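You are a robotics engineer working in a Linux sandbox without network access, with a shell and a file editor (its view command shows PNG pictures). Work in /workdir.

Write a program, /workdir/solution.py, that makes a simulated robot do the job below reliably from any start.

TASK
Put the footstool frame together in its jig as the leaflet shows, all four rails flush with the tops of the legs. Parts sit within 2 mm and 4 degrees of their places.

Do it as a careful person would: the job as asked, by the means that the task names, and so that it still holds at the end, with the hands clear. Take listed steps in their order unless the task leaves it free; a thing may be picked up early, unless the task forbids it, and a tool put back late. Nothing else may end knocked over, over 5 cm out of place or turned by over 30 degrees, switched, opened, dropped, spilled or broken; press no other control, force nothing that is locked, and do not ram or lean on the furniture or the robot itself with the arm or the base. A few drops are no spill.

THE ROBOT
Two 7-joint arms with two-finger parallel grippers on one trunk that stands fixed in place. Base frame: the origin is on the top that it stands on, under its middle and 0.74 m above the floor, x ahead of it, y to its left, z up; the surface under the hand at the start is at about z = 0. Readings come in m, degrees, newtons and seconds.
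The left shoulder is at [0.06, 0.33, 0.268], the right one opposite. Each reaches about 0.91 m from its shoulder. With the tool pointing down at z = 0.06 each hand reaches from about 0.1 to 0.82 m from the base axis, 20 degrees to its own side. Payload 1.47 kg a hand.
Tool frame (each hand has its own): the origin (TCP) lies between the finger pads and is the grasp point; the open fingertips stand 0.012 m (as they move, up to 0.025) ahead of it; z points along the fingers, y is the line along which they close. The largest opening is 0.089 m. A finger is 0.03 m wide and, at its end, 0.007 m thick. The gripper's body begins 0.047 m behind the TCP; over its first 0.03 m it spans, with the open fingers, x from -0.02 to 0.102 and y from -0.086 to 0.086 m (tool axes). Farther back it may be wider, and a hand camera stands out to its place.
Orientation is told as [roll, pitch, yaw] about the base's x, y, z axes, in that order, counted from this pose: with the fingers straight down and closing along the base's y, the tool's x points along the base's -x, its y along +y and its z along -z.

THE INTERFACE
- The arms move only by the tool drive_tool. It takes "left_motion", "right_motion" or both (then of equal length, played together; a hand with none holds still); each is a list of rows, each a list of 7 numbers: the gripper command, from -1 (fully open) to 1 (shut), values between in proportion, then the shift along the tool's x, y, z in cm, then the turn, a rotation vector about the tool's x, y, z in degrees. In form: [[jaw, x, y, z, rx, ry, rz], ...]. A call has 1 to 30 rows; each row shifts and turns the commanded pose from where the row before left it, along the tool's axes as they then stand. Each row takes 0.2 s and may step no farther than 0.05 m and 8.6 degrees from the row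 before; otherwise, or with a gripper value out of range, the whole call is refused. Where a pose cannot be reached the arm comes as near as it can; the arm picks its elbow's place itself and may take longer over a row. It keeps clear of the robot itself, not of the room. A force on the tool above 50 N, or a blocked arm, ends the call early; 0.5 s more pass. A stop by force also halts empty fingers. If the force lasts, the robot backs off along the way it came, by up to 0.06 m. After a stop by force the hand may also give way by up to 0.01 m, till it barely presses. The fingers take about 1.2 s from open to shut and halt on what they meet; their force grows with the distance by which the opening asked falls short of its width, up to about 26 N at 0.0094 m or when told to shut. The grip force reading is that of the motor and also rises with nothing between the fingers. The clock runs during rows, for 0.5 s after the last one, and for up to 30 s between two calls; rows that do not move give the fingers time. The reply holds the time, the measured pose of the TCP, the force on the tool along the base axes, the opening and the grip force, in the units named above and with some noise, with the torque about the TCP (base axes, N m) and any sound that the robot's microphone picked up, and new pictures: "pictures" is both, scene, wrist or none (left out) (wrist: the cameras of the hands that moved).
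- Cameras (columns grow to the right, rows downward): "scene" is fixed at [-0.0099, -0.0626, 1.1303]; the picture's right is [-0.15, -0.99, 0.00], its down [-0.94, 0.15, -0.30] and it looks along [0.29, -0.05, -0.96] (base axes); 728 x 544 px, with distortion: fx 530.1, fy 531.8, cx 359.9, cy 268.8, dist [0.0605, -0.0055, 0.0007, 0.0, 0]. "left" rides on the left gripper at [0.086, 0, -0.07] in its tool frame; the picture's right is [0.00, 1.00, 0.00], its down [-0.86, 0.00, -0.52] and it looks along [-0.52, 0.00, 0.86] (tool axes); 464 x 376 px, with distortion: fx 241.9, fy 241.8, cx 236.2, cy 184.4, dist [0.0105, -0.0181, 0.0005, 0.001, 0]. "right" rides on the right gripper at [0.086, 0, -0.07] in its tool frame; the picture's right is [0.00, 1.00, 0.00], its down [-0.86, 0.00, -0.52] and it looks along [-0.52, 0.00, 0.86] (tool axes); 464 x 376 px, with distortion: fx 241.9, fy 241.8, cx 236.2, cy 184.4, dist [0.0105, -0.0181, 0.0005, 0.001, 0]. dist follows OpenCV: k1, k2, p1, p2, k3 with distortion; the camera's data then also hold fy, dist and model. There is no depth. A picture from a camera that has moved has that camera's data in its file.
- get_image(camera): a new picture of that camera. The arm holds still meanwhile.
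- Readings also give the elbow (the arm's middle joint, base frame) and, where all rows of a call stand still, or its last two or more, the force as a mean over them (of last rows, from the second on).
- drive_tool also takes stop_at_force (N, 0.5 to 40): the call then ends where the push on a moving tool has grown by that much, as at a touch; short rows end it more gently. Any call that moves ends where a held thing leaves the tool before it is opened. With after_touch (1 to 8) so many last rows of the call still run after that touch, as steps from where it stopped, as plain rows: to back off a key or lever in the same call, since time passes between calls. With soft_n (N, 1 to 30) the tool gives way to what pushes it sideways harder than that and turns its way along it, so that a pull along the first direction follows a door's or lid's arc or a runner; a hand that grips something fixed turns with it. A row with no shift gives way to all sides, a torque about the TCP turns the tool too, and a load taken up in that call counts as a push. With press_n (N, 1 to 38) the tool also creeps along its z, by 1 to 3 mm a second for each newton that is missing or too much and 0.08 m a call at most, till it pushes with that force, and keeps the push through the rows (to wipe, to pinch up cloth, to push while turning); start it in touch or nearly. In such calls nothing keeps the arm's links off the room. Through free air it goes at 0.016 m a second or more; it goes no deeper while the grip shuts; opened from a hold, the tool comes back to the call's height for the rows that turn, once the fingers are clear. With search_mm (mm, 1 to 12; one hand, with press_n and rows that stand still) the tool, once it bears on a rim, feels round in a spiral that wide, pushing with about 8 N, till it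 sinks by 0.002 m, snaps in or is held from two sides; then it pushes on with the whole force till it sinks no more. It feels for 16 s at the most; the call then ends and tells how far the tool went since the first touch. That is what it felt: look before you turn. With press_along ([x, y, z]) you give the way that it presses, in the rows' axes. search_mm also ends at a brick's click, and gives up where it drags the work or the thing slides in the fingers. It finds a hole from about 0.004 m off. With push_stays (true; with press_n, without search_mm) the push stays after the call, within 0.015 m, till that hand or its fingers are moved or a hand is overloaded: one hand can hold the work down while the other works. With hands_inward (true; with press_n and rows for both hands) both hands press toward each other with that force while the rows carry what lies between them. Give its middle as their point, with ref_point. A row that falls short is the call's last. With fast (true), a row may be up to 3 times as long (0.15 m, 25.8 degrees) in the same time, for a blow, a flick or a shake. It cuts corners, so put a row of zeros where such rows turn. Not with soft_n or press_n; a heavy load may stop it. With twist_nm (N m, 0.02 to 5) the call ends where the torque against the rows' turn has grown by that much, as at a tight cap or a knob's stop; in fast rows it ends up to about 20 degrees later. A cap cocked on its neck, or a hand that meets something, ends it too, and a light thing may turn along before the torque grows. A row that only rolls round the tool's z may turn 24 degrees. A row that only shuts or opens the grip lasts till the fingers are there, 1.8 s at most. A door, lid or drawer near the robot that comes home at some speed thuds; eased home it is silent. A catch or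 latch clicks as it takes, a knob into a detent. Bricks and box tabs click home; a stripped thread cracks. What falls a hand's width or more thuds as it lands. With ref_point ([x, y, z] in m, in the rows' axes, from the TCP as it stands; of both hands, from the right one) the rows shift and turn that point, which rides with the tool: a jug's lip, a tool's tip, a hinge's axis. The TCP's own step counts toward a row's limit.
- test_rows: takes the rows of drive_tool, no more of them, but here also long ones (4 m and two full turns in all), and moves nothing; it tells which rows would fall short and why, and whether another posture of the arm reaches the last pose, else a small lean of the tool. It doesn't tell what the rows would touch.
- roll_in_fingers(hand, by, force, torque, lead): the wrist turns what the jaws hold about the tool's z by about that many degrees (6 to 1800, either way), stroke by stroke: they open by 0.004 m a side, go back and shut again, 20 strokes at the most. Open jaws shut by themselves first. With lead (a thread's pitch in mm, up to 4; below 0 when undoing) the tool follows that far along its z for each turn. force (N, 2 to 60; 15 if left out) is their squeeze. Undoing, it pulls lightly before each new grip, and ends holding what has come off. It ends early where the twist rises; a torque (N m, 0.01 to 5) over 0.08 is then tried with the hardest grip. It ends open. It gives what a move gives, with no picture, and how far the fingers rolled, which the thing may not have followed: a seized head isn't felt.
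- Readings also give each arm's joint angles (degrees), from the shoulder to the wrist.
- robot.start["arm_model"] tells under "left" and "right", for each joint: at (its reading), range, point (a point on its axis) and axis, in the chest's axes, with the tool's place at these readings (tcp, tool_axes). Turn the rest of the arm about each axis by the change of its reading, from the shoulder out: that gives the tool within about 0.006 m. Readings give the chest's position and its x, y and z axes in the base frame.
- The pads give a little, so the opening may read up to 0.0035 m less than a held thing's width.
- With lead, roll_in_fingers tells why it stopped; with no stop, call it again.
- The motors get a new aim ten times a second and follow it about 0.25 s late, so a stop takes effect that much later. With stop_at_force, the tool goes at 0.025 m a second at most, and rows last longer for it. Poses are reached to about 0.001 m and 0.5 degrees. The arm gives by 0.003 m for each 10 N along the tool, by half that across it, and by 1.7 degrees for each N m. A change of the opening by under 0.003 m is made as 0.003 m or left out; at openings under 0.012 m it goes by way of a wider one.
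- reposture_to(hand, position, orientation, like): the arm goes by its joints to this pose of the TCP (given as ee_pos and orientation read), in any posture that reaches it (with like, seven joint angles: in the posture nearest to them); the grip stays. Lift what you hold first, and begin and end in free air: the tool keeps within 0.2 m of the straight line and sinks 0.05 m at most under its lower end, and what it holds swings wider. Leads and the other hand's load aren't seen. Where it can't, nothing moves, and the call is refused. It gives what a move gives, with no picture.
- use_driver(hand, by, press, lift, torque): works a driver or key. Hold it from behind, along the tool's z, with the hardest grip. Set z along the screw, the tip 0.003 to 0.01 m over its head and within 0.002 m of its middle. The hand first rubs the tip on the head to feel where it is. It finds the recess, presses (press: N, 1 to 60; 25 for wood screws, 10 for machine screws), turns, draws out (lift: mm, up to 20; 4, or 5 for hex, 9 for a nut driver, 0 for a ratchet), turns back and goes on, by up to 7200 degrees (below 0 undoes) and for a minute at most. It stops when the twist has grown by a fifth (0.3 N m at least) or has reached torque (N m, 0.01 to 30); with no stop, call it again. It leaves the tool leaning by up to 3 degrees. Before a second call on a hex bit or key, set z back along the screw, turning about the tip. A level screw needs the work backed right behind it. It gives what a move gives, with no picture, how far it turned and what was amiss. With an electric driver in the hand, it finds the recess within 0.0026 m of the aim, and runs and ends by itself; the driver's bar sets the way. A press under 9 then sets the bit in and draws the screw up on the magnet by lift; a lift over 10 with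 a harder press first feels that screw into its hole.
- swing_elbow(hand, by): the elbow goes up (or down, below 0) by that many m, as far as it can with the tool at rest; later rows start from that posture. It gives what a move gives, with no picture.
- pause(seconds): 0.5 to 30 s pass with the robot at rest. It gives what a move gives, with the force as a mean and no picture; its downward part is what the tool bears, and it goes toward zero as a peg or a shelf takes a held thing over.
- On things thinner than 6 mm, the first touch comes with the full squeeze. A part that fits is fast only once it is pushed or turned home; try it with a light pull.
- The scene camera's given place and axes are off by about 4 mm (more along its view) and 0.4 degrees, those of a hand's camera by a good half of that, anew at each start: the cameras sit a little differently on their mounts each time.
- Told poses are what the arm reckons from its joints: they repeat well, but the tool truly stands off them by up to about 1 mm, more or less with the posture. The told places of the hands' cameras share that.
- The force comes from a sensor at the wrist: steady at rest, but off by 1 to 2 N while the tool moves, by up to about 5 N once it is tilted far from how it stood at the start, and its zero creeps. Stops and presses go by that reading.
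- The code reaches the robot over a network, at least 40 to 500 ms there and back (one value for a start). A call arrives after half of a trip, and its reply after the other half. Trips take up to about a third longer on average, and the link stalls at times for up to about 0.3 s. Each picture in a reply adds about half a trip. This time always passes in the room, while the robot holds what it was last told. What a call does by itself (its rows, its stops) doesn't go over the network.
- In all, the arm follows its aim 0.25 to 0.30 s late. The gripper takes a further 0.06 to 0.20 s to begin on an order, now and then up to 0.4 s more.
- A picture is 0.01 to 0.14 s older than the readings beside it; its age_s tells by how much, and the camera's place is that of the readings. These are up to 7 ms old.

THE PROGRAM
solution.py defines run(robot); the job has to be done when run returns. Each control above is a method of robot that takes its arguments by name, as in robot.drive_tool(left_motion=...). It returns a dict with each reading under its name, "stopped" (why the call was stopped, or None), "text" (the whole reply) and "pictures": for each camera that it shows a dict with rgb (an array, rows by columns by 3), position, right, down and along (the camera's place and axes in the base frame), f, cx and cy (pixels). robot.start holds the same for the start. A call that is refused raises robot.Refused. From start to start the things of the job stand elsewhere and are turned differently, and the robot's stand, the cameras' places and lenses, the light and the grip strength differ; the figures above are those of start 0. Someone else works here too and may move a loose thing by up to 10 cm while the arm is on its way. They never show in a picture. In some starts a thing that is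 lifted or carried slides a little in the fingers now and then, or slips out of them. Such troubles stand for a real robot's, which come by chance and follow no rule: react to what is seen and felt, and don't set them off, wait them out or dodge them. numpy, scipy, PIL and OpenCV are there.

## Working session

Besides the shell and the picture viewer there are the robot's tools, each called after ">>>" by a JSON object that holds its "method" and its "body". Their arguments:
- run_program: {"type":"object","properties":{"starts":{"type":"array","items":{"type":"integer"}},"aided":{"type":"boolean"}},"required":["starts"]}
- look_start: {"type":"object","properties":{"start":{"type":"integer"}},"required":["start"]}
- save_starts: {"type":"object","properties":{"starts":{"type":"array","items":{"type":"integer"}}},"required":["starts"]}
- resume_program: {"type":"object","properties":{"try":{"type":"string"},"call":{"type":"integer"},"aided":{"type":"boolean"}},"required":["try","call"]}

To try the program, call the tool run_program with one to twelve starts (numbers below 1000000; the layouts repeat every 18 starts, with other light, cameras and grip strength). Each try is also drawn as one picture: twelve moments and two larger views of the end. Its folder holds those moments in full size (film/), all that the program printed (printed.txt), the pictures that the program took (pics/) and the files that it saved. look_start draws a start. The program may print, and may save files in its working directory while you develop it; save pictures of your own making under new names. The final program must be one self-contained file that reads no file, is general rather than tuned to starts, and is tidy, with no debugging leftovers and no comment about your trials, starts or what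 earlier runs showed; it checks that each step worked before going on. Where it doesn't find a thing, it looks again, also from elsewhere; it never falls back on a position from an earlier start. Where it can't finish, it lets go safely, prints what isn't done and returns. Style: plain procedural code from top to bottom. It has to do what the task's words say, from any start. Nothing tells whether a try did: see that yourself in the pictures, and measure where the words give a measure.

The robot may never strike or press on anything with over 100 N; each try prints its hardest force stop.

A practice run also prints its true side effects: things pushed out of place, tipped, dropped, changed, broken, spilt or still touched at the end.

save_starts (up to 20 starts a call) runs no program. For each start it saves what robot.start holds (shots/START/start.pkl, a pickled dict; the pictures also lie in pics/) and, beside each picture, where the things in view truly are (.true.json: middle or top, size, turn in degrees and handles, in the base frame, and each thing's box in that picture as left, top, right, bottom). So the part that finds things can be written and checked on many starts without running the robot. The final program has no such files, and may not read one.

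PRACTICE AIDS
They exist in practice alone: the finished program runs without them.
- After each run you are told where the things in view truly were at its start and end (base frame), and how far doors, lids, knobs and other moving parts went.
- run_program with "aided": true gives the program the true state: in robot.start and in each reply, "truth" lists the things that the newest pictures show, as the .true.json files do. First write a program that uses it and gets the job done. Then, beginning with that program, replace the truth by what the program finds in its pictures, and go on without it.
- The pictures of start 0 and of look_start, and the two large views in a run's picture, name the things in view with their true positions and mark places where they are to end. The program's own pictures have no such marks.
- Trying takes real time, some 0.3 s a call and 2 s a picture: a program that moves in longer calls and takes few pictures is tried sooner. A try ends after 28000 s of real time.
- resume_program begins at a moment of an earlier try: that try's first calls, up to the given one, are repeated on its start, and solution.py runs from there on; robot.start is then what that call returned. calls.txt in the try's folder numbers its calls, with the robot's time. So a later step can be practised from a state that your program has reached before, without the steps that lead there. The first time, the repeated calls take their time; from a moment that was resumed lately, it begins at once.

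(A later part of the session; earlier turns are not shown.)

```bash
cd /workdir && ls && wc -l src/* && cat build.sh && cat src/0_dev.py src/1_base.py src/2_arm.py
```

```text
build.sh
d1.py
d2.py
d3.py
d4.py
data.py
f1.py
kin.py
kin0.py
lib.py
lib0.py
mont.py
p1.py
p2.py
pics
runs
s1.py
s2.py
s3.py
s4.py
scenes.py
shots
solution.py
src
start0
study.py
t1.py
tmp
v1.py
v2.py
v3.py
v4.py
v5.py
v6.py
   16 src/0_dev.py
  183 src/1_base.py
  402 src/2_arm.py
  433 src/3_vision.py
  231 src/4_plan.py
  490 src/5_task.py
   18 src/t_survey.py
 1773 total
#!/bin/bash
cd /workdir; cat src/0_dev.py src/1_base.py src/2_arm.py src/3_vision.py src/4_plan.py src/5_task.py > solution.py; python -c "import ast;ast.parse(open('solution.py').read())"
import time as _time, pickle as _pickle
_T0=_time.time(); _LOG=[]; _JOB={}
def note(*a):
    t=_JOB['job']['reading']['t'] if 'job' in _JOB else 0
    print('[%.0f|%.0f]'%(t,_time.time()-_T0),*a,flush=True)
def show(p):
    import numpy as np
    from scipy.spatial.transform import Rotation
    return '(%.1f %.1f %.1f | %.2f %.2f %.2f)'%(*(p[:3,3]*1000),*Rotation.from_matrix(p[:3,:3]).as_euler('xyz',degrees=True))
def keep(tag,view,job):
    import copy
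    _LOG.append({'tag':tag,'hand':view['hand'],'picture':view['lens'],'reading':job['reading'],'opening':job['reading'][view['hand']+'_gripper_width'],
      'job':copy.deepcopy({k:v for k,v in job.items() if k not in('robot','reading')})})
def dump():
    _pickle.dump(_LOG,open('log.pkl','wb'))
_CAP=2000
"""Assemble the footstool frame: legs into the jig, then the long rails, then the short rails.

Lengths are in metres, poses are 4x4 matrices in the base frame. Everything is found with the
hand cameras by fitting the edges of box models to the pictures.
"""
import itertools

import cv2
import numpy as np
from scipy import fft, ndimage
from scipy.spatial.transform import Rotation

HANDS = ("left", "right")
X, Y, Z = np.eye(3)

LEG_WIDTH, LEG_HEIGHT, SLOT = 0.040, 0.150, 0.0131
RAIL_THICK, RAIL_HEIGHT = 0.012, 0.036
RAIL_LENGTH = {"long": 0.274, "short": 0.214}
NOTCH_AT = {"long": 0.105, "short": 0.075}
JIG_TOP, POCKET_FLOOR, POCKET = 0.026, 0.012, 0.0412
FRAME_TOP = POCKET_FLOOR + LEG_HEIGHT
COUNT = {"leg": 4, "long": 2, "short": 2}
TABLE = np.array([[-0.06, -0.8], [0.78, 0.8]])
NAMES = {"leg": "legs", "long": "long rails", "short": "short rails"}


# ---------------------------------------------------------------- poses and shapes

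def shift(x=0.0, y=0.0, z=0.0):
    pose = np.eye(4)
    pose[:3, 3] = x, y, z
    return pose


def turn(axis, degrees):
    pose = np.eye(4)
    pose[:3, :3] = Rotation.from_rotvec(np.asarray(axis) * degrees, degrees=True).as_matrix()
    return pose


def twist(values):
    """A small shift in metres and turn in degrees as a pose."""
    pose = shift(*values[:3])
    pose[:3, :3] = Rotation.from_rotvec(values[3:6], degrees=True).as_matrix()
    return pose


def inv(pose):
    return np.linalg.inv(pose)


def moved(pose, points):
    """The points in the parent frame of a pose, or of each pose of a stack."""
    return points @ np.swapaxes(pose[..., :3, :3], -1, -2) + pose[..., None, :3, 3]


def raised(pose, by):
    return shift(z=by) @ pose


def heading(pose):
    return np.degrees(np.arctan2(pose[1, 0], pose[0, 0]))


def rotation_between(a, b):
    """Rotation vector in degrees from pose a to pose b, in the axes of a."""
    return Rotation.from_matrix(a[:3, :3].T @ b[:3, :3]).as_rotvec(degrees=True)


def apart(a, b):
    """Distance and angle in degrees between two poses."""
    return np.linalg.norm(a[:3, 3] - b[:3, 3]), np.linalg.norm(rotation_between(a, b))


def close(a, b, distance, degrees):
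    return bool(np.all(np.less(apart(a, b), (distance, degrees))))


def between(a, b, step, degrees):
    """Evenly spaced poses after a, up to and including b."""
    distance, angle = apart(a, b)
    count = max(1, int(np.ceil(max(distance / step, angle / degrees) - 1e-6)))
    share = np.arange(1, count + 1)[:, None] / count
    poses = np.tile(np.eye(4), (count, 1, 1))
    poses[:, :3, :3] = a[:3, :3] @ Rotation.from_rotvec(share * rotation_between(a, b), degrees=True).as_matrix()
    poses[:, :3, 3] = a[:3, 3] + share * (b[:3, 3] - a[:3, 3])
    return poses


DOWN = turn(Y, 180)


def box(xs, ys, zs):
    return np.sort(np.array([xs, ys, zs], float).T, axis=0)


def inside(boxes, points):
    points = points[..., None, :]
    return ((points > boxes[:, 0]) & (points < boxes[:, 1])).all(-1).any(-1)


def skin(boxes, spacing):
    """Points on the surface of a union of boxes."""
    points = []
    for low, high in boxes:
        axes = [np.linspace(a, b, int(np.ceil((b - a) / spacing)) + 1) for a, b in zip(low, high)]
        points.append(np.stack(np.meshgrid(*axes), -1).reshape(-1, 3))
    points = np.vstack(points)
    return points[~inside(boxes + [[[1e-5], [-1e-5]]], points)]


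def make_shape(boxes, spacing):
    """A union of boxes with sample points along its edges."""
    boxes = np.array(boxes)
    cuts = [np.unique(boxes[:, :, k].round(6)) for k in range(3)]
    points, tangents, outwards, edges = [], [], [], []
    for k in range(3):
        u, v = (k + 1) % 3, (k + 2) % 3
        corners = np.array([a * np.eye(3)[u] + b * np.eye(3)[v] for a in (-1, 1) for b in (-1, 1)])
        for (start, end), a, b in itertools.product(zip(cuts[k], cuts[k][1:]), cuts[u], cuts[v]):
            middle = np.zeros(3)
            middle[[k, u, v]] = (start + end) / 2, a, b
            filled = inside(boxes, middle + 1e-4 * corners)
            if filled.sum() in (1, 3):
                count = max(4, int((end - start) / spacing))
                for along in np.linspace(start + 0.002, end - 0.002, count):
                    middle[k] = along
                    points.append(middle.copy())
                    tangents.append(np.eye(3)[k])
                    outwards.append(-corners[filled].sum(0))
                    edges.append((k, a, b))
    bounds = np.array([boxes[:, 0].min(0), boxes[:, 1].max(0)])
    return {"boxes": boxes, "bounds": bounds, "points": np.array(points), "tangents": np.array(tangents),
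            "outwards": np.array(outwards), "edge": np.unique(edges, axis=0, return_inverse=True)[1].ravel()}


def leg_shape():
    side, top = LEG_WIDTH / 2, LEG_HEIGHT / 2
    prongs = [box((a * SLOT / 2, a * side), (b * SLOT / 2, b * side), (-top, top)) for a in (-1, 1) for b in (-1, 1)]
    return make_shape([box((-side, side), (-side, side), (-top, top - RAIL_HEIGHT))] + prongs, 0.005)


def rail_shape(kind):
    """A rail as it sits in the frame: long ones with the notches up, short ones with them down."""
    end, notch, top = RAIL_LENGTH[kind] / 2, NOTCH_AT[kind], RAIL_HEIGHT / 2
    thick = (-RAIL_THICK / 2, RAIL_THICK / 2)
    spine = box((-end, end), thick, (0, -top if kind == "long" else top))
    spans = [(-end, -notch - SLOT / 2), (SLOT / 2 - notch, notch - SLOT / 2), (notch + SLOT / 2, end)]
    return make_shape([spine] + [box(span, thick, (-top, top)) for span in spans], 0.005)


def jig_shape():
    def strips(end, pocket):
        return [(-end, -pocket - POCKET / 2), (POCKET / 2 - pocket, pocket - POCKET / 2), (pocket + POCKET / 2, end)]
    xs, ys = (-0.12, 0.12), (-0.15, 0.15)
    boxes = [box(xs, ys, (0, POCKET_FLOOR))]
    boxes += [box(strip, ys, (0, JIG_TOP)) for strip in strips(0.12, NOTCH_AT["short"])]
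    boxes += [box(xs, strip, (0, JIG_TOP)) for strip in strips(0.15, NOTCH_AT["long"])]
    return make_shape(boxes, 0.005)


SHAPES = {"leg": leg_shape(), "long": rail_shape("long"), "short": rail_shape("short"), "jig": jig_shape(),
          "leaflet": make_shape([box((0, 0.003), (-0.21, 0.21), (0, 0.305))], 0.01)}
LEAFLET_LEAN = 30
LEAFLET_FOOT = box((0, 0.19), (-0.21, 0.21), (-0.005, 0.0))


def fingertip(opening):
    """How far the fingertips stand ahead of the TCP."""
    return np.sqrt(0.055 ** 2 - (opening / 2 - 0.0095) ** 2) - 0.030


def finger_boxes(opening):
    tip, pad = fingertip(opening), opening / 2
    sections = [(0.015, 0.0, 0.007, 0.0, 0.009), (0.015, 0.0, 0.013, 0.009, 0.045),
                (0.019, -0.001, 0.022, 0.045, 0.058), (0.019, -0.006, 0.046, 0.058, 0.095)]
    return np.array([box((-half, half), (side * (pad + near), side * (pad + far)), (tip - low, tip - high))
                     for side in (-1, 1) for half, near, far, low, high in sections])


PALM = np.array([box((-0.030, 0.030), (-0.052, 0.052), (-0.080, -0.047)),
                 box((-0.055, 0.045), (-0.055, 0.055), (-0.150, -0.080)),
                 box((0.040, 0.104), (-0.015, 0.015), (-0.125, -0.052))])


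# ---------------------------------------------------------------- kinematics

def arm_model(start, hand):
    """Joint axes and tool pose of an arm with all joints at zero."""
    model, chest = start["arm_model"][hand], shift(*start["chest position"])
    back, points, axes = np.eye(4), [], []
    for angle, point, axis in zip(model["at"], np.array(model["point"]), np.array(model["axis"])):
        axis = axis / np.linalg.norm(axis)
        points.append(moved(chest @ back, point[None])[0])
        axes.append(back[:3, :3] @ axis)
        back = back @ shift(*point) @ turn(axis, -angle) @ shift(*-point)
    tool = shift(*model["tcp"])
    tool[:3, :3] = Rotation.from_matrix(np.transpose(model["tool_axes"])).as_matrix()
    return {"points": np.array(points), "axes": np.array(axes), "tool": chest @ back @ tool,
            "limits": np.radians(model["range"]) + np.radians([2, -2])}


def forward(arm, joints):
    """Tool poses, joint points and joint axes for a stack of joint vectors."""
    link = np.tile(np.eye(4), (len(joints), 1, 1))
    points, axes = [], []
    for angle, point, axis in zip(joints.T[:, :, None, None], arm["points"], arm["axes"]):
        points.append(link[:, :3, :3] @ point + link[:, :3, 3])
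        axes.append(link[:, :3, :3] @ axis)
        cross = np.cross(np.eye(3), axis)
        step = np.zeros_like(link)
        step[:, :3, :3] = np.eye(3) + np.sin(angle) * cross + (1 - np.cos(angle)) * (cross @ cross)
        step[:, :3, 3] = point - step[:, :3, :3] @ point
        step[:, 3, 3] = 1
        link = link @ step
    return link @ arm["tool"], np.stack(points, 1), np.stack(axes, 1)


def postures(arm, poses, seeds=None):
    """Elbow-up joint angles for a stack of tool poses, and which of the poses they reach."""
    poses = np.array(poses)
    if seeds is None:
        wrist = poses[:, :3, 3] - 0.2 * poses[:, :3, 2] - arm["points"][0]
        seeds = np.tile([0.0, -0.2, 0.0, 2.1, 0.0, 1.2, 0.0], (len(poses), 1))
        seeds[:, 0] = np.arctan2(wrist[:, 1], wrist[:, 0]) * np.sign(arm["axes"][0, 2])
        tool, _, axes = forward(arm, seeds)
        off = Rotation.from_matrix(poses[:, :3, :3] @ np.swapaxes(tool[:, :3, :3], 1, 2)).as_rotvec()
        seeds[:, 6] = (off * axes[:, 6]).sum(1)
    joints = np.array(seeds, float)
    ease = np.array([1, 1, 0.05, 1, 1, 1, 1])
    for _ in range(40):
        tool, points, axes = forward(arm, joints)
        off = Rotation.from_matrix(poses[:, :3, :3] @ np.swapaxes(tool[:, :3, :3], 1, 2)).as_rotvec()
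        error = np.hstack([poses[:, :3, 3] - tool[:, :3, 3], 0.3 * off])
        reached = np.abs(error).max(1) < 3e-4
        if reached.all():
            break
        slopes = np.concatenate([np.cross(axes, tool[:, None, :3, 3] - points), 0.3 * axes], 2) * ease[:, None]
        step = ease * (slopes @ np.linalg.solve(np.swapaxes(slopes, 1, 2) @ slopes + 1e-4 * np.eye(6),
                                                error[..., None]))[..., 0]
        step /= np.maximum(1, np.abs(step).max(1, keepdims=True) / 0.3)
        joints = np.clip(joints + step, *arm["limits"].T)
    return joints, reached


def arm_balls(arm, joints):
    """Centres of the balls that cover an arm from its foot to its hand, for a stack of joint vectors."""
    tool, points, axes = forward(arm, joints)
    shoulder, upper, elbow, wrist, flange = (points[:, k] for k in (0, 2, 3, 5, 6))
    tip, ahead, beside, camera = (tool[:, :3, k] for k in (3, 2, 1, 0))
    sticks = [(shoulder * [1, 1, 0.1], shoulder, 6), (shoulder - 0.07 * axes[:, 1], shoulder + 0.07 * axes[:, 1], 4),
              (shoulder, upper, 6), (elbow - 0.06 * axes[:, 3], elbow + 0.06 * axes[:, 3], 3),
              (elbow, wrist - 0.1 * axes[:, 4] * np.sign(arm["axes"][4, 2]), 6),
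              (wrist - 0.05 * axes[:, 5], wrist + 0.05 * axes[:, 5], 3), (flange - 0.09 * ahead, flange, 3),
              (tip - 0.09 * ahead - 0.03 * beside, tip - 0.09 * ahead + 0.03 * beside, 2),
              (tip - 0.09 * ahead + 0.06 * camera, tip - 0.025 * ahead, 2)]
    return np.concatenate([np.linspace(a, b, count, axis=1) for a, b, count in sticks], 1)


BALL = 0.052
CLEARANCE, RELIEF_CELL = 0.02, 0.005
SHARES = np.linspace(0, 1, 41)
BASE_BALLS, HAND_BALLS = 10, -4


# ---------------------------------------------------------------- clearance

def distance_to_box(points, bounds):
    over = np.maximum(bounds[0] - points, points - bounds[1])
    return np.linalg.norm(np.maximum(over, 0), axis=-1) + np.minimum(over.max(-1), 0)


STAND = [(np.eye(4), box((-0.12, 0.09), (-0.04, 0.04), (0.06, 0.12))),
         (np.eye(4), box((-0.05, 0.05), (-0.05, 0.05), (0.0, 0.07))),
         (shift(z=0.1) @ turn(Y, -10), box((-0.08, 0.025), (-0.04, 0.04), (0.0, 0.9)))]


def things(job, skip=()):
    """Pose and bounds of everything on the table except the parts to skip; what is not found yet gets ample room."""
    if job["jig"] is None:
        return [(np.eye(4), box((0.2, 0.8), (-0.8, 0.8), (0.0, 0.22)))]
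    found = [(job["jig"], SHAPES["jig"]["bounds"])]
    if job["leaflet"] is None:
        found.append((job["jig"], box((0.22, 0.5), (-0.4, 0.4), (0.0, 0.27))))
    else:
        found.append((job["leaflet"], SHAPES["leaflet"]["bounds"]))
        found.append((job["leaflet"] @ turn(Y, -LEAFLET_LEAN), LEAFLET_FOOT))
    return found + [(part["pose"], SHAPES[part["kind"]]["bounds"]) for part in job["parts"]
                    if part["state"] != "held" and not any(part is other for other in skip)]


def obstacles(job, skip=()):
    feet = [(shift(*arm["points"][0, :2]), box((-0.1, 0.06), (-0.06, 0.06), (0, 0.012))) for arm in job["arms"].values()]
    return STAND + feet + things(job, skip)


def hand_points(opening):
    fingers = finger_boxes(opening)
    return np.vstack([skin(fingers[[0, 1, 4, 5]], 0.008), skin(fingers[[2, 3, 6, 7]], 0.014), skin(PALM, 0.025)])


def load_points(kind, grip):
    return moved(grip, skin(SHAPES[kind]["bounds"][None], 0.012))


def room_for_points(job, hand, poses, points, skip=()):
    """For each tool pose, the least distance from points riding on the tool to the things around."""
    other = other_hand(hand)
    arm, joints = job["arms"][other], joints_of(job, other)[None]
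    bodies = [(shift(*ball), np.zeros((2, 3)), BALL) for ball in arm_balls(arm, joints)[0, :HAND_BALLS]]
    bodies += [(forward(arm, joints)[0][0], bounds, 0.003) for bounds in (*PALM, *finger_boxes(opening_of(job, other)))]
    bodies += [(pose, bounds, 0.0) for pose, bounds in obstacles(job, skip)]
    cloud = moved(np.array(poses), points)
    room = cloud[..., 2].min(1) + 0.004
    centre, radius = cloud.mean(1), np.linalg.norm(points - points.mean(0), axis=1).max()
    for pose, bounds, margin in bodies:
        near = distance_to_box(moved(inv(pose), centre), bounds) < radius + margin + 0.04
        if near.any():
            room[near] = np.minimum(room[near], distance_to_box(moved(inv(pose), cloud[near]), bounds).min(1) - margin)
    return room


def room_for_arm(job, hand, joints, points):
    """For each joint vector, the least room around the links, and between the tool's points and the arm's base."""
    arm, other = job["arms"][hand], other_hand(hand)
    balls = arm_balls(arm, joints)
    links = balls[:, BASE_BALLS:HAND_BALLS]
    room = links[..., 2].min(1) - BALL
    for pose, bounds in obstacles(job):
        room = np.minimum(room, distance_to_box(moved(inv(pose), links), bounds).min(1) - BALL)
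    others = arm_balls(job["arms"][other], joints_of(job, other)[None])[0]
    room = np.minimum(room, np.linalg.norm(links[:, :, None] - others, axis=3).min((1, 2)) - 2 * BALL - 0.01)
    cloud = moved(forward(arm, joints)[0], points[::3])
    own = np.linalg.norm(cloud[:, :, None] - balls[:, None, :BASE_BALLS], axis=3).min((1, 2)) - BALL
    return np.minimum(room, own)


def riders(job, hand):
    """Points of the hand as it is now, and of what it holds."""
    points = hand_points(max(opening_of(job, hand), 0.01))
    load = job["load"][hand]
    return points if load is None else np.vstack([points, load_points(load["kind"], load["grip"])])


def polyline(poses, step=0.015, degrees=6):
    return np.concatenate([[poses[0]]] + [between(a, b, step, degrees) for a, b in zip(poses, poses[1:])])


def relief(job, hand):
    """For each cell of the table, the height that a hand and its load have to keep over it: with a narrow berth
    round things, and with a wide one."""
    heights = np.zeros(np.ceil((TABLE[1] - TABLE[0]) / RELIEF_CELL).astype(int), np.float32)
    for pose, bounds in things(job, [job["load"][hand]]):
        points = moved(pose, skin(bounds[None], 0.008))
        np.maximum.at(heights, cells_of(points, heights), points[:, 2])
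    heights = [cv2.dilate(heights, cv2.getStructuringElement(cv2.MORPH_ELLIPSE, (size, size))) for size in (3, 9)]
    return np.maximum(heights, FRAME_TOP if job["load"][hand] is None else 0) + CLEARANCE


def cells_of(points, heights):
    cells = ((points[..., :2] - TABLE[0]) / RELIEF_CELL).astype(int).clip(0, np.subtract(heights.shape[-2:], 1))
    return cells[..., 0], cells[..., 1]


def least_level(heights, ways, points):
    """How high the TCP has to be along ways for the points on the tool to stay over the relief. Near the ends of
    a way the narrow berth will do."""
    cloud, places = moved(ways, points), ways[..., :2, 3]
    wide = np.minimum(*(np.linalg.norm(places - places[..., [k], :], axis=-1) for k in (0, -1))) > 0.04
    return ways[..., 2, 3] + (heights[(wide[..., None].astype(int), *cells_of(cloud, heights))] - cloud[..., 2]).max(-1)


def ways_across(job, hand, start, goal, points):
    """Lines of poses from over the start to over the goal, the best first. An empty hand goes over everything;
    a load is carried low and level, round tall things rather than over them."""
    arm, load, heights = job["arms"][hand], job["load"][hand], relief(job, hand)
    ends = np.array([start, goal])
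    ends[:, 2, 3] = np.maximum(ends[:, 2, 3], least_level(heights, ends, points))
    joints, reached = postures(arm, ends)
    if not reached.all():
        return []
    swing = forward(arm, np.linspace(joints[0], joints[1], len(SHARES)))[0]
    swing[[0, -1]] = ends
    straight = swing.copy()
    straight[:, :3, 3] = np.linspace(ends[0, :3, 3], ends[1, :3, 3], len(SHARES))
    ways = np.array([straight, swing])
    if load is None:
        ways[..., 2, 3] = np.maximum(straight[:, 2, 3], humped(least_level(heights, ways, points)))
        return ways
    ways = np.concatenate([ways, bent_ways(straight)])
    ways[..., 2, 3] = np.maximum(ends[:, 2, 3].min(), humped(least_level(heights, ways, points[::3])))
    ways[:, [0, -1]] = ends
    cloud = moved(ways, moved(load["grip"], skin(SHAPES[load["kind"]]["bounds"][None], 0.05)))
    lengths = np.linalg.norm(np.diff(cloud, axis=1), axis=3).max(2)
    gaps = [distance_to_box(moved(inv(pose), cloud), bounds) for pose, bounds in STAND]
    gaps += [np.linalg.norm(cloud[..., :2] - one["points"][0, :2], axis=3) - 0.075 for one in job["arms"].values()]
    crowding = np.maximum(0, 0.02 - np.min(gaps, axis=(0, 3))).sum(1)
    order = np.argsort((lengths * (0.04 + cloud[:, 1:, :, 2].min(2))).sum(1) + crowding)
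    return ways[list(dict.fromkeys([*order[:6], *order[6:60:15], 0, 1]))]


def bent_ways(way):
    """Variants of a way that bend aside and do their turn, about the vertical, early, late or throughout."""
    turns = Rotation.from_matrix(way[:, :3, :3])
    yaw = (turns[1:] * turns[:-1].inv()).as_rotvec()[:, 2].sum()
    whole = (turns[-1] * turns[0].inv()).as_quat()
    yaw += (2 * np.arctan2(whole[2], whole[3]) - yaw + np.pi) % (2 * np.pi) - np.pi
    tilt = (Rotation.from_rotvec(-yaw * Z) * turns[-1] * turns[0].inv()).as_rotvec()
    bends = np.column_stack([3 * SHARES * (1 - SHARES) ** 2, 3 * SHARES ** 2 * (1 - SHARES)])
    ways = np.array([way] * 400)
    ways[:, :, :2, 3] += bends @ np.random.default_rng(0).normal(0, 0.13, (len(ways), 2, 2))
    for k, (begin, end) in enumerate(((0, 1), (0, 0.5), (0.2, 0.7), (0.5, 1))):
        done = np.clip((SHARES[:, None] - begin) / (end - begin), 0, 1)
        ways[k::4, :, :3, :3] = (Rotation.from_rotvec(done * yaw * Z) * Rotation.from_rotvec(done * tilt) * turns[0]).as_matrix()
    return ways


def humped(levels):
    """The lowest profiles over these levels that rise once and fall once."""
    levels = ndimage.maximum_filter1d(levels, 3)
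    return np.minimum(np.maximum.accumulate(levels, -1), np.maximum.accumulate(levels[..., ::-1], -1)[..., ::-1])


def plan_route(job, hand, start, goal):
    """Waypoints to the goal: up as little as needed, across, and down. None if there is no clear way."""
    arm, points, skip = job["arms"][hand], riders(job, hand), [job["load"][hand]]
    end_room = room_for_points(job, hand, [start, goal], points, skip)
    ways = list(ways_across(job, hand, start, goal, points))
    if np.linalg.norm((start - goal)[:2, 3]) < 0.03 and apart(start, goal)[1] < 10:
        level = max(start[2, 3], goal[2, 3])
        ways.insert(0, np.array([raised(pose, level - pose[2, 3]) for pose in (start, goal)]))
    for more, way in itertools.product((0.0, 0.03, 0.07, 0.12, 0.19, 0.28), ways):
        across = list(raised(way, more))
        path = polyline([start] + across + [goal])
        from_ends = np.linalg.norm(path[:, None, :2, 3] - [start[:2, 3], goal[:2, 3]], axis=2)
        wanted = np.minimum(0.012, (np.minimum(end_room, 0.02) * 0.6 - 0.001 + 0.3 * from_ends).min(1))
        if (room_for_points(job, hand, path, points, skip) < wanted).any():
            continue
        along, reached = postures(arm, path[::2])
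        if reached.all() and np.abs(np.diff(along, axis=0)).max(initial=0) < 0.8 \
                and room_for_arm(job, hand, along, points).min() > 0.004:
            return thinned(across) + [goal]
    return None


def thinned(poses):
    """The poses of a line without those that lie on the straight way between their neighbours."""
    kept, first = [poses[0]], 0
    for last in range(2, len(poses)):
        line = between(poses[first], poses[last], 0.002, 1)
        if not all(close(line[np.abs(line - pose).sum((1, 2)).argmin()], pose, 0.003, 2) for pose in poses[first + 1:last]):
            first = last - 1
            kept.append(poses[first])
    return kept + [poses[-1]]


# ---------------------------------------------------------------- moving

def other_hand(hand):
    return HANDS[hand == "left"]


def tool_of(job, hand):
    pose = shift(*job["reading"][hand + "_ee_pos"])
    pose[:3, :3] = Rotation.from_euler("xyz", job["reading"][hand + "_orientation"], degrees=True).as_matrix()
    return pose @ DOWN


def joints_of(job, hand):
    return np.radians(job["reading"][hand + "_joint angles"])


def opening_of(job, hand):
    return job["reading"][hand + "_gripper_width"]


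def force_of(job, hand):
    return np.array(job["reading"][hand + "_wrist_force"])


def rows_along(path, jaw):
    return [[float(value) for value in (jaw, *100 * (inv(a) @ b)[:3, 3], *rotation_between(a, b))]
            for a, b in zip(path, path[1:])]


def take_reading(job, hand, reply, path):
    """Keep the reply to a move and work out where on its path the commanded pose is; returns whether it arrived."""
    job["reading"] = reply
    tool, aim = tool_of(job, hand), path[-1]
    arrived = not reply["stopped"] and close(tool, aim, 0.004, 1.5)
    if not arrived:
        note('not arrived', hand, np.round(apart(tool, aim), 4), reply["stopped"])  # dev
        line = polyline(path, 0.0005, 1)
        aim = line[np.linalg.norm(line[:, :3, 3] - tool[:3, 3], axis=1).argmin()]
    drift = np.append((inv(aim) @ tool)[:3, 3], rotation_between(aim, tool))
    job["aim"][hand] = aim @ twist(0.15 * drift) if arrived or close(tool, aim, 0.0012, 0.5) else tool
    return arrived


def drive(job, hand, waypoints, step=0.04, degrees=7.0, **options):
    """Move the tool through the waypoints; returns whether it arrived."""
    poses = [job["aim"][hand]]
    for waypoint in waypoints:
        if waypoint is waypoints[-1] or not close(poses[-1], waypoint, 0.002, 0.5):
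            poses += list(between(poses[-1], waypoint, step, degrees))
    for first in range(1, len(poses), 30):
        path = [job["aim"][hand]] + poses[first:first + 30]
        reply = job["robot"].drive_tool(**{hand + "_motion": rows_along(path, job["jaw"][hand])}, **options)
        if not take_reading(job, hand, reply, path):
            return False
    return True


def in_reach(job, hand, waypoints):
    """Ask the robot whether it can follow the waypoints from where it stands."""
    rows = rows_along(polyline([job["aim"][hand]] + list(waypoints), 0.5, 90), job["jaw"][hand])
    try:
        text = job["robot"].test_rows(**{hand + "_motion": rows[:30]})["text"]
        if "short" in text: note('out of reach', hand, text)  # dev
        return "short" not in text
    except job["robot"].Refused:
        return False


def set_jaw(job, hand, opening):
    """Open the fingers to a width; an opening of zero grips."""
    job["jaw"][hand] = float(np.clip(1 - 2 * opening / 0.0888, -1, 1))
    job["reading"] = job["robot"].drive_tool(**{hand + "_motion": [[job["jaw"][hand], 0, 0, 0, 0, 0, 0]]})


def reposture(job, hand, goal):
    """Go by the joints to the elbow-up posture for a pose; both ends must be high in free air."""
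    joints, reached = postures(job["arms"][hand], [goal])
    if not reached[0]:
        return False
    orientation = Rotation.from_matrix((goal @ DOWN)[:3, :3]).as_euler("xyz", degrees=True)
    try:
        reply = job["robot"].reposture_to(hand=hand, position=goal[:3, 3].tolist(), orientation=orientation.tolist(),
                                          like=np.degrees(joints[0]).tolist())
    except job["robot"].Refused:
        return False
    return take_reading(job, hand, reply, [goal])


def ease_elbow(job, hand):
    """Bring the elbow back up to the posture that the plans reckon with, the tool staying where it is."""
    if abs(np.degrees(joints_of(job, hand)[2])) > 15:
        before = np.degrees(joints_of(job, hand))  # dev
        try:
            take_reading(job, hand, job["robot"].swing_elbow(hand=hand, by=0.1), [job["aim"][hand]])
        except job["robot"].Refused:
            pass
        note('elbow', before, np.degrees(joints_of(job, hand)), np.round(apart(tool_of(job, hand), job["aim"][hand]), 4))  # dev


def follow_route(job, hand, goal):
    route = plan_route(job, hand, job["aim"][hand], goal)
    step = 0.04 if job["load"][hand] is None else 0.025
    if route is None: note('no route', hand, show(job["aim"][hand]), show(goal))  # dev
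    if route is None or not in_reach(job, hand, route[:-1]) or not drive(job, hand, route[:-1], step):
        return False
    ease_elbow(job, hand)
    return close(route[-2], goal, 1e-4, 0.01) or in_reach(job, hand, [goal]) and drive(job, hand, [goal], step)


def travel(job, hand, goal):
    """Go to a pose clear of everything known, if need be by way of a place high in front; returns whether it arrived."""
    if follow_route(job, hand, goal):
        return True
    if job["reading"]["stopped"]:
        return False
    for swing, spin in itertools.product((20, -20), (0, 90, -90)):
        hub = pose_by_base(job, hand, swing, 0.36, 0.42, spin)
        note('hub', hand, swing, spin)  # dev
        if plan_route(job, hand, hub, goal) is not None and follow_route(job, hand, hub):
            return follow_route(job, hand, goal)
    return False


def pose_by_base(job, hand, swing, radius, height, spin=0.0, lean=0.0):
    """A tool pose told from the arm's own base; swing is toward the other arm, spin 0 has the camera outermost."""
    base = job["arms"][hand]["points"][0]
    inward = -np.sign(base[1])
    return (shift(*base[:2]) @ turn(Z, inward * swing) @ shift(radius, 0, height) @ turn(Z, 180 + inward * spin)
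            @ turn(Y, lean) @ DOWN)
```

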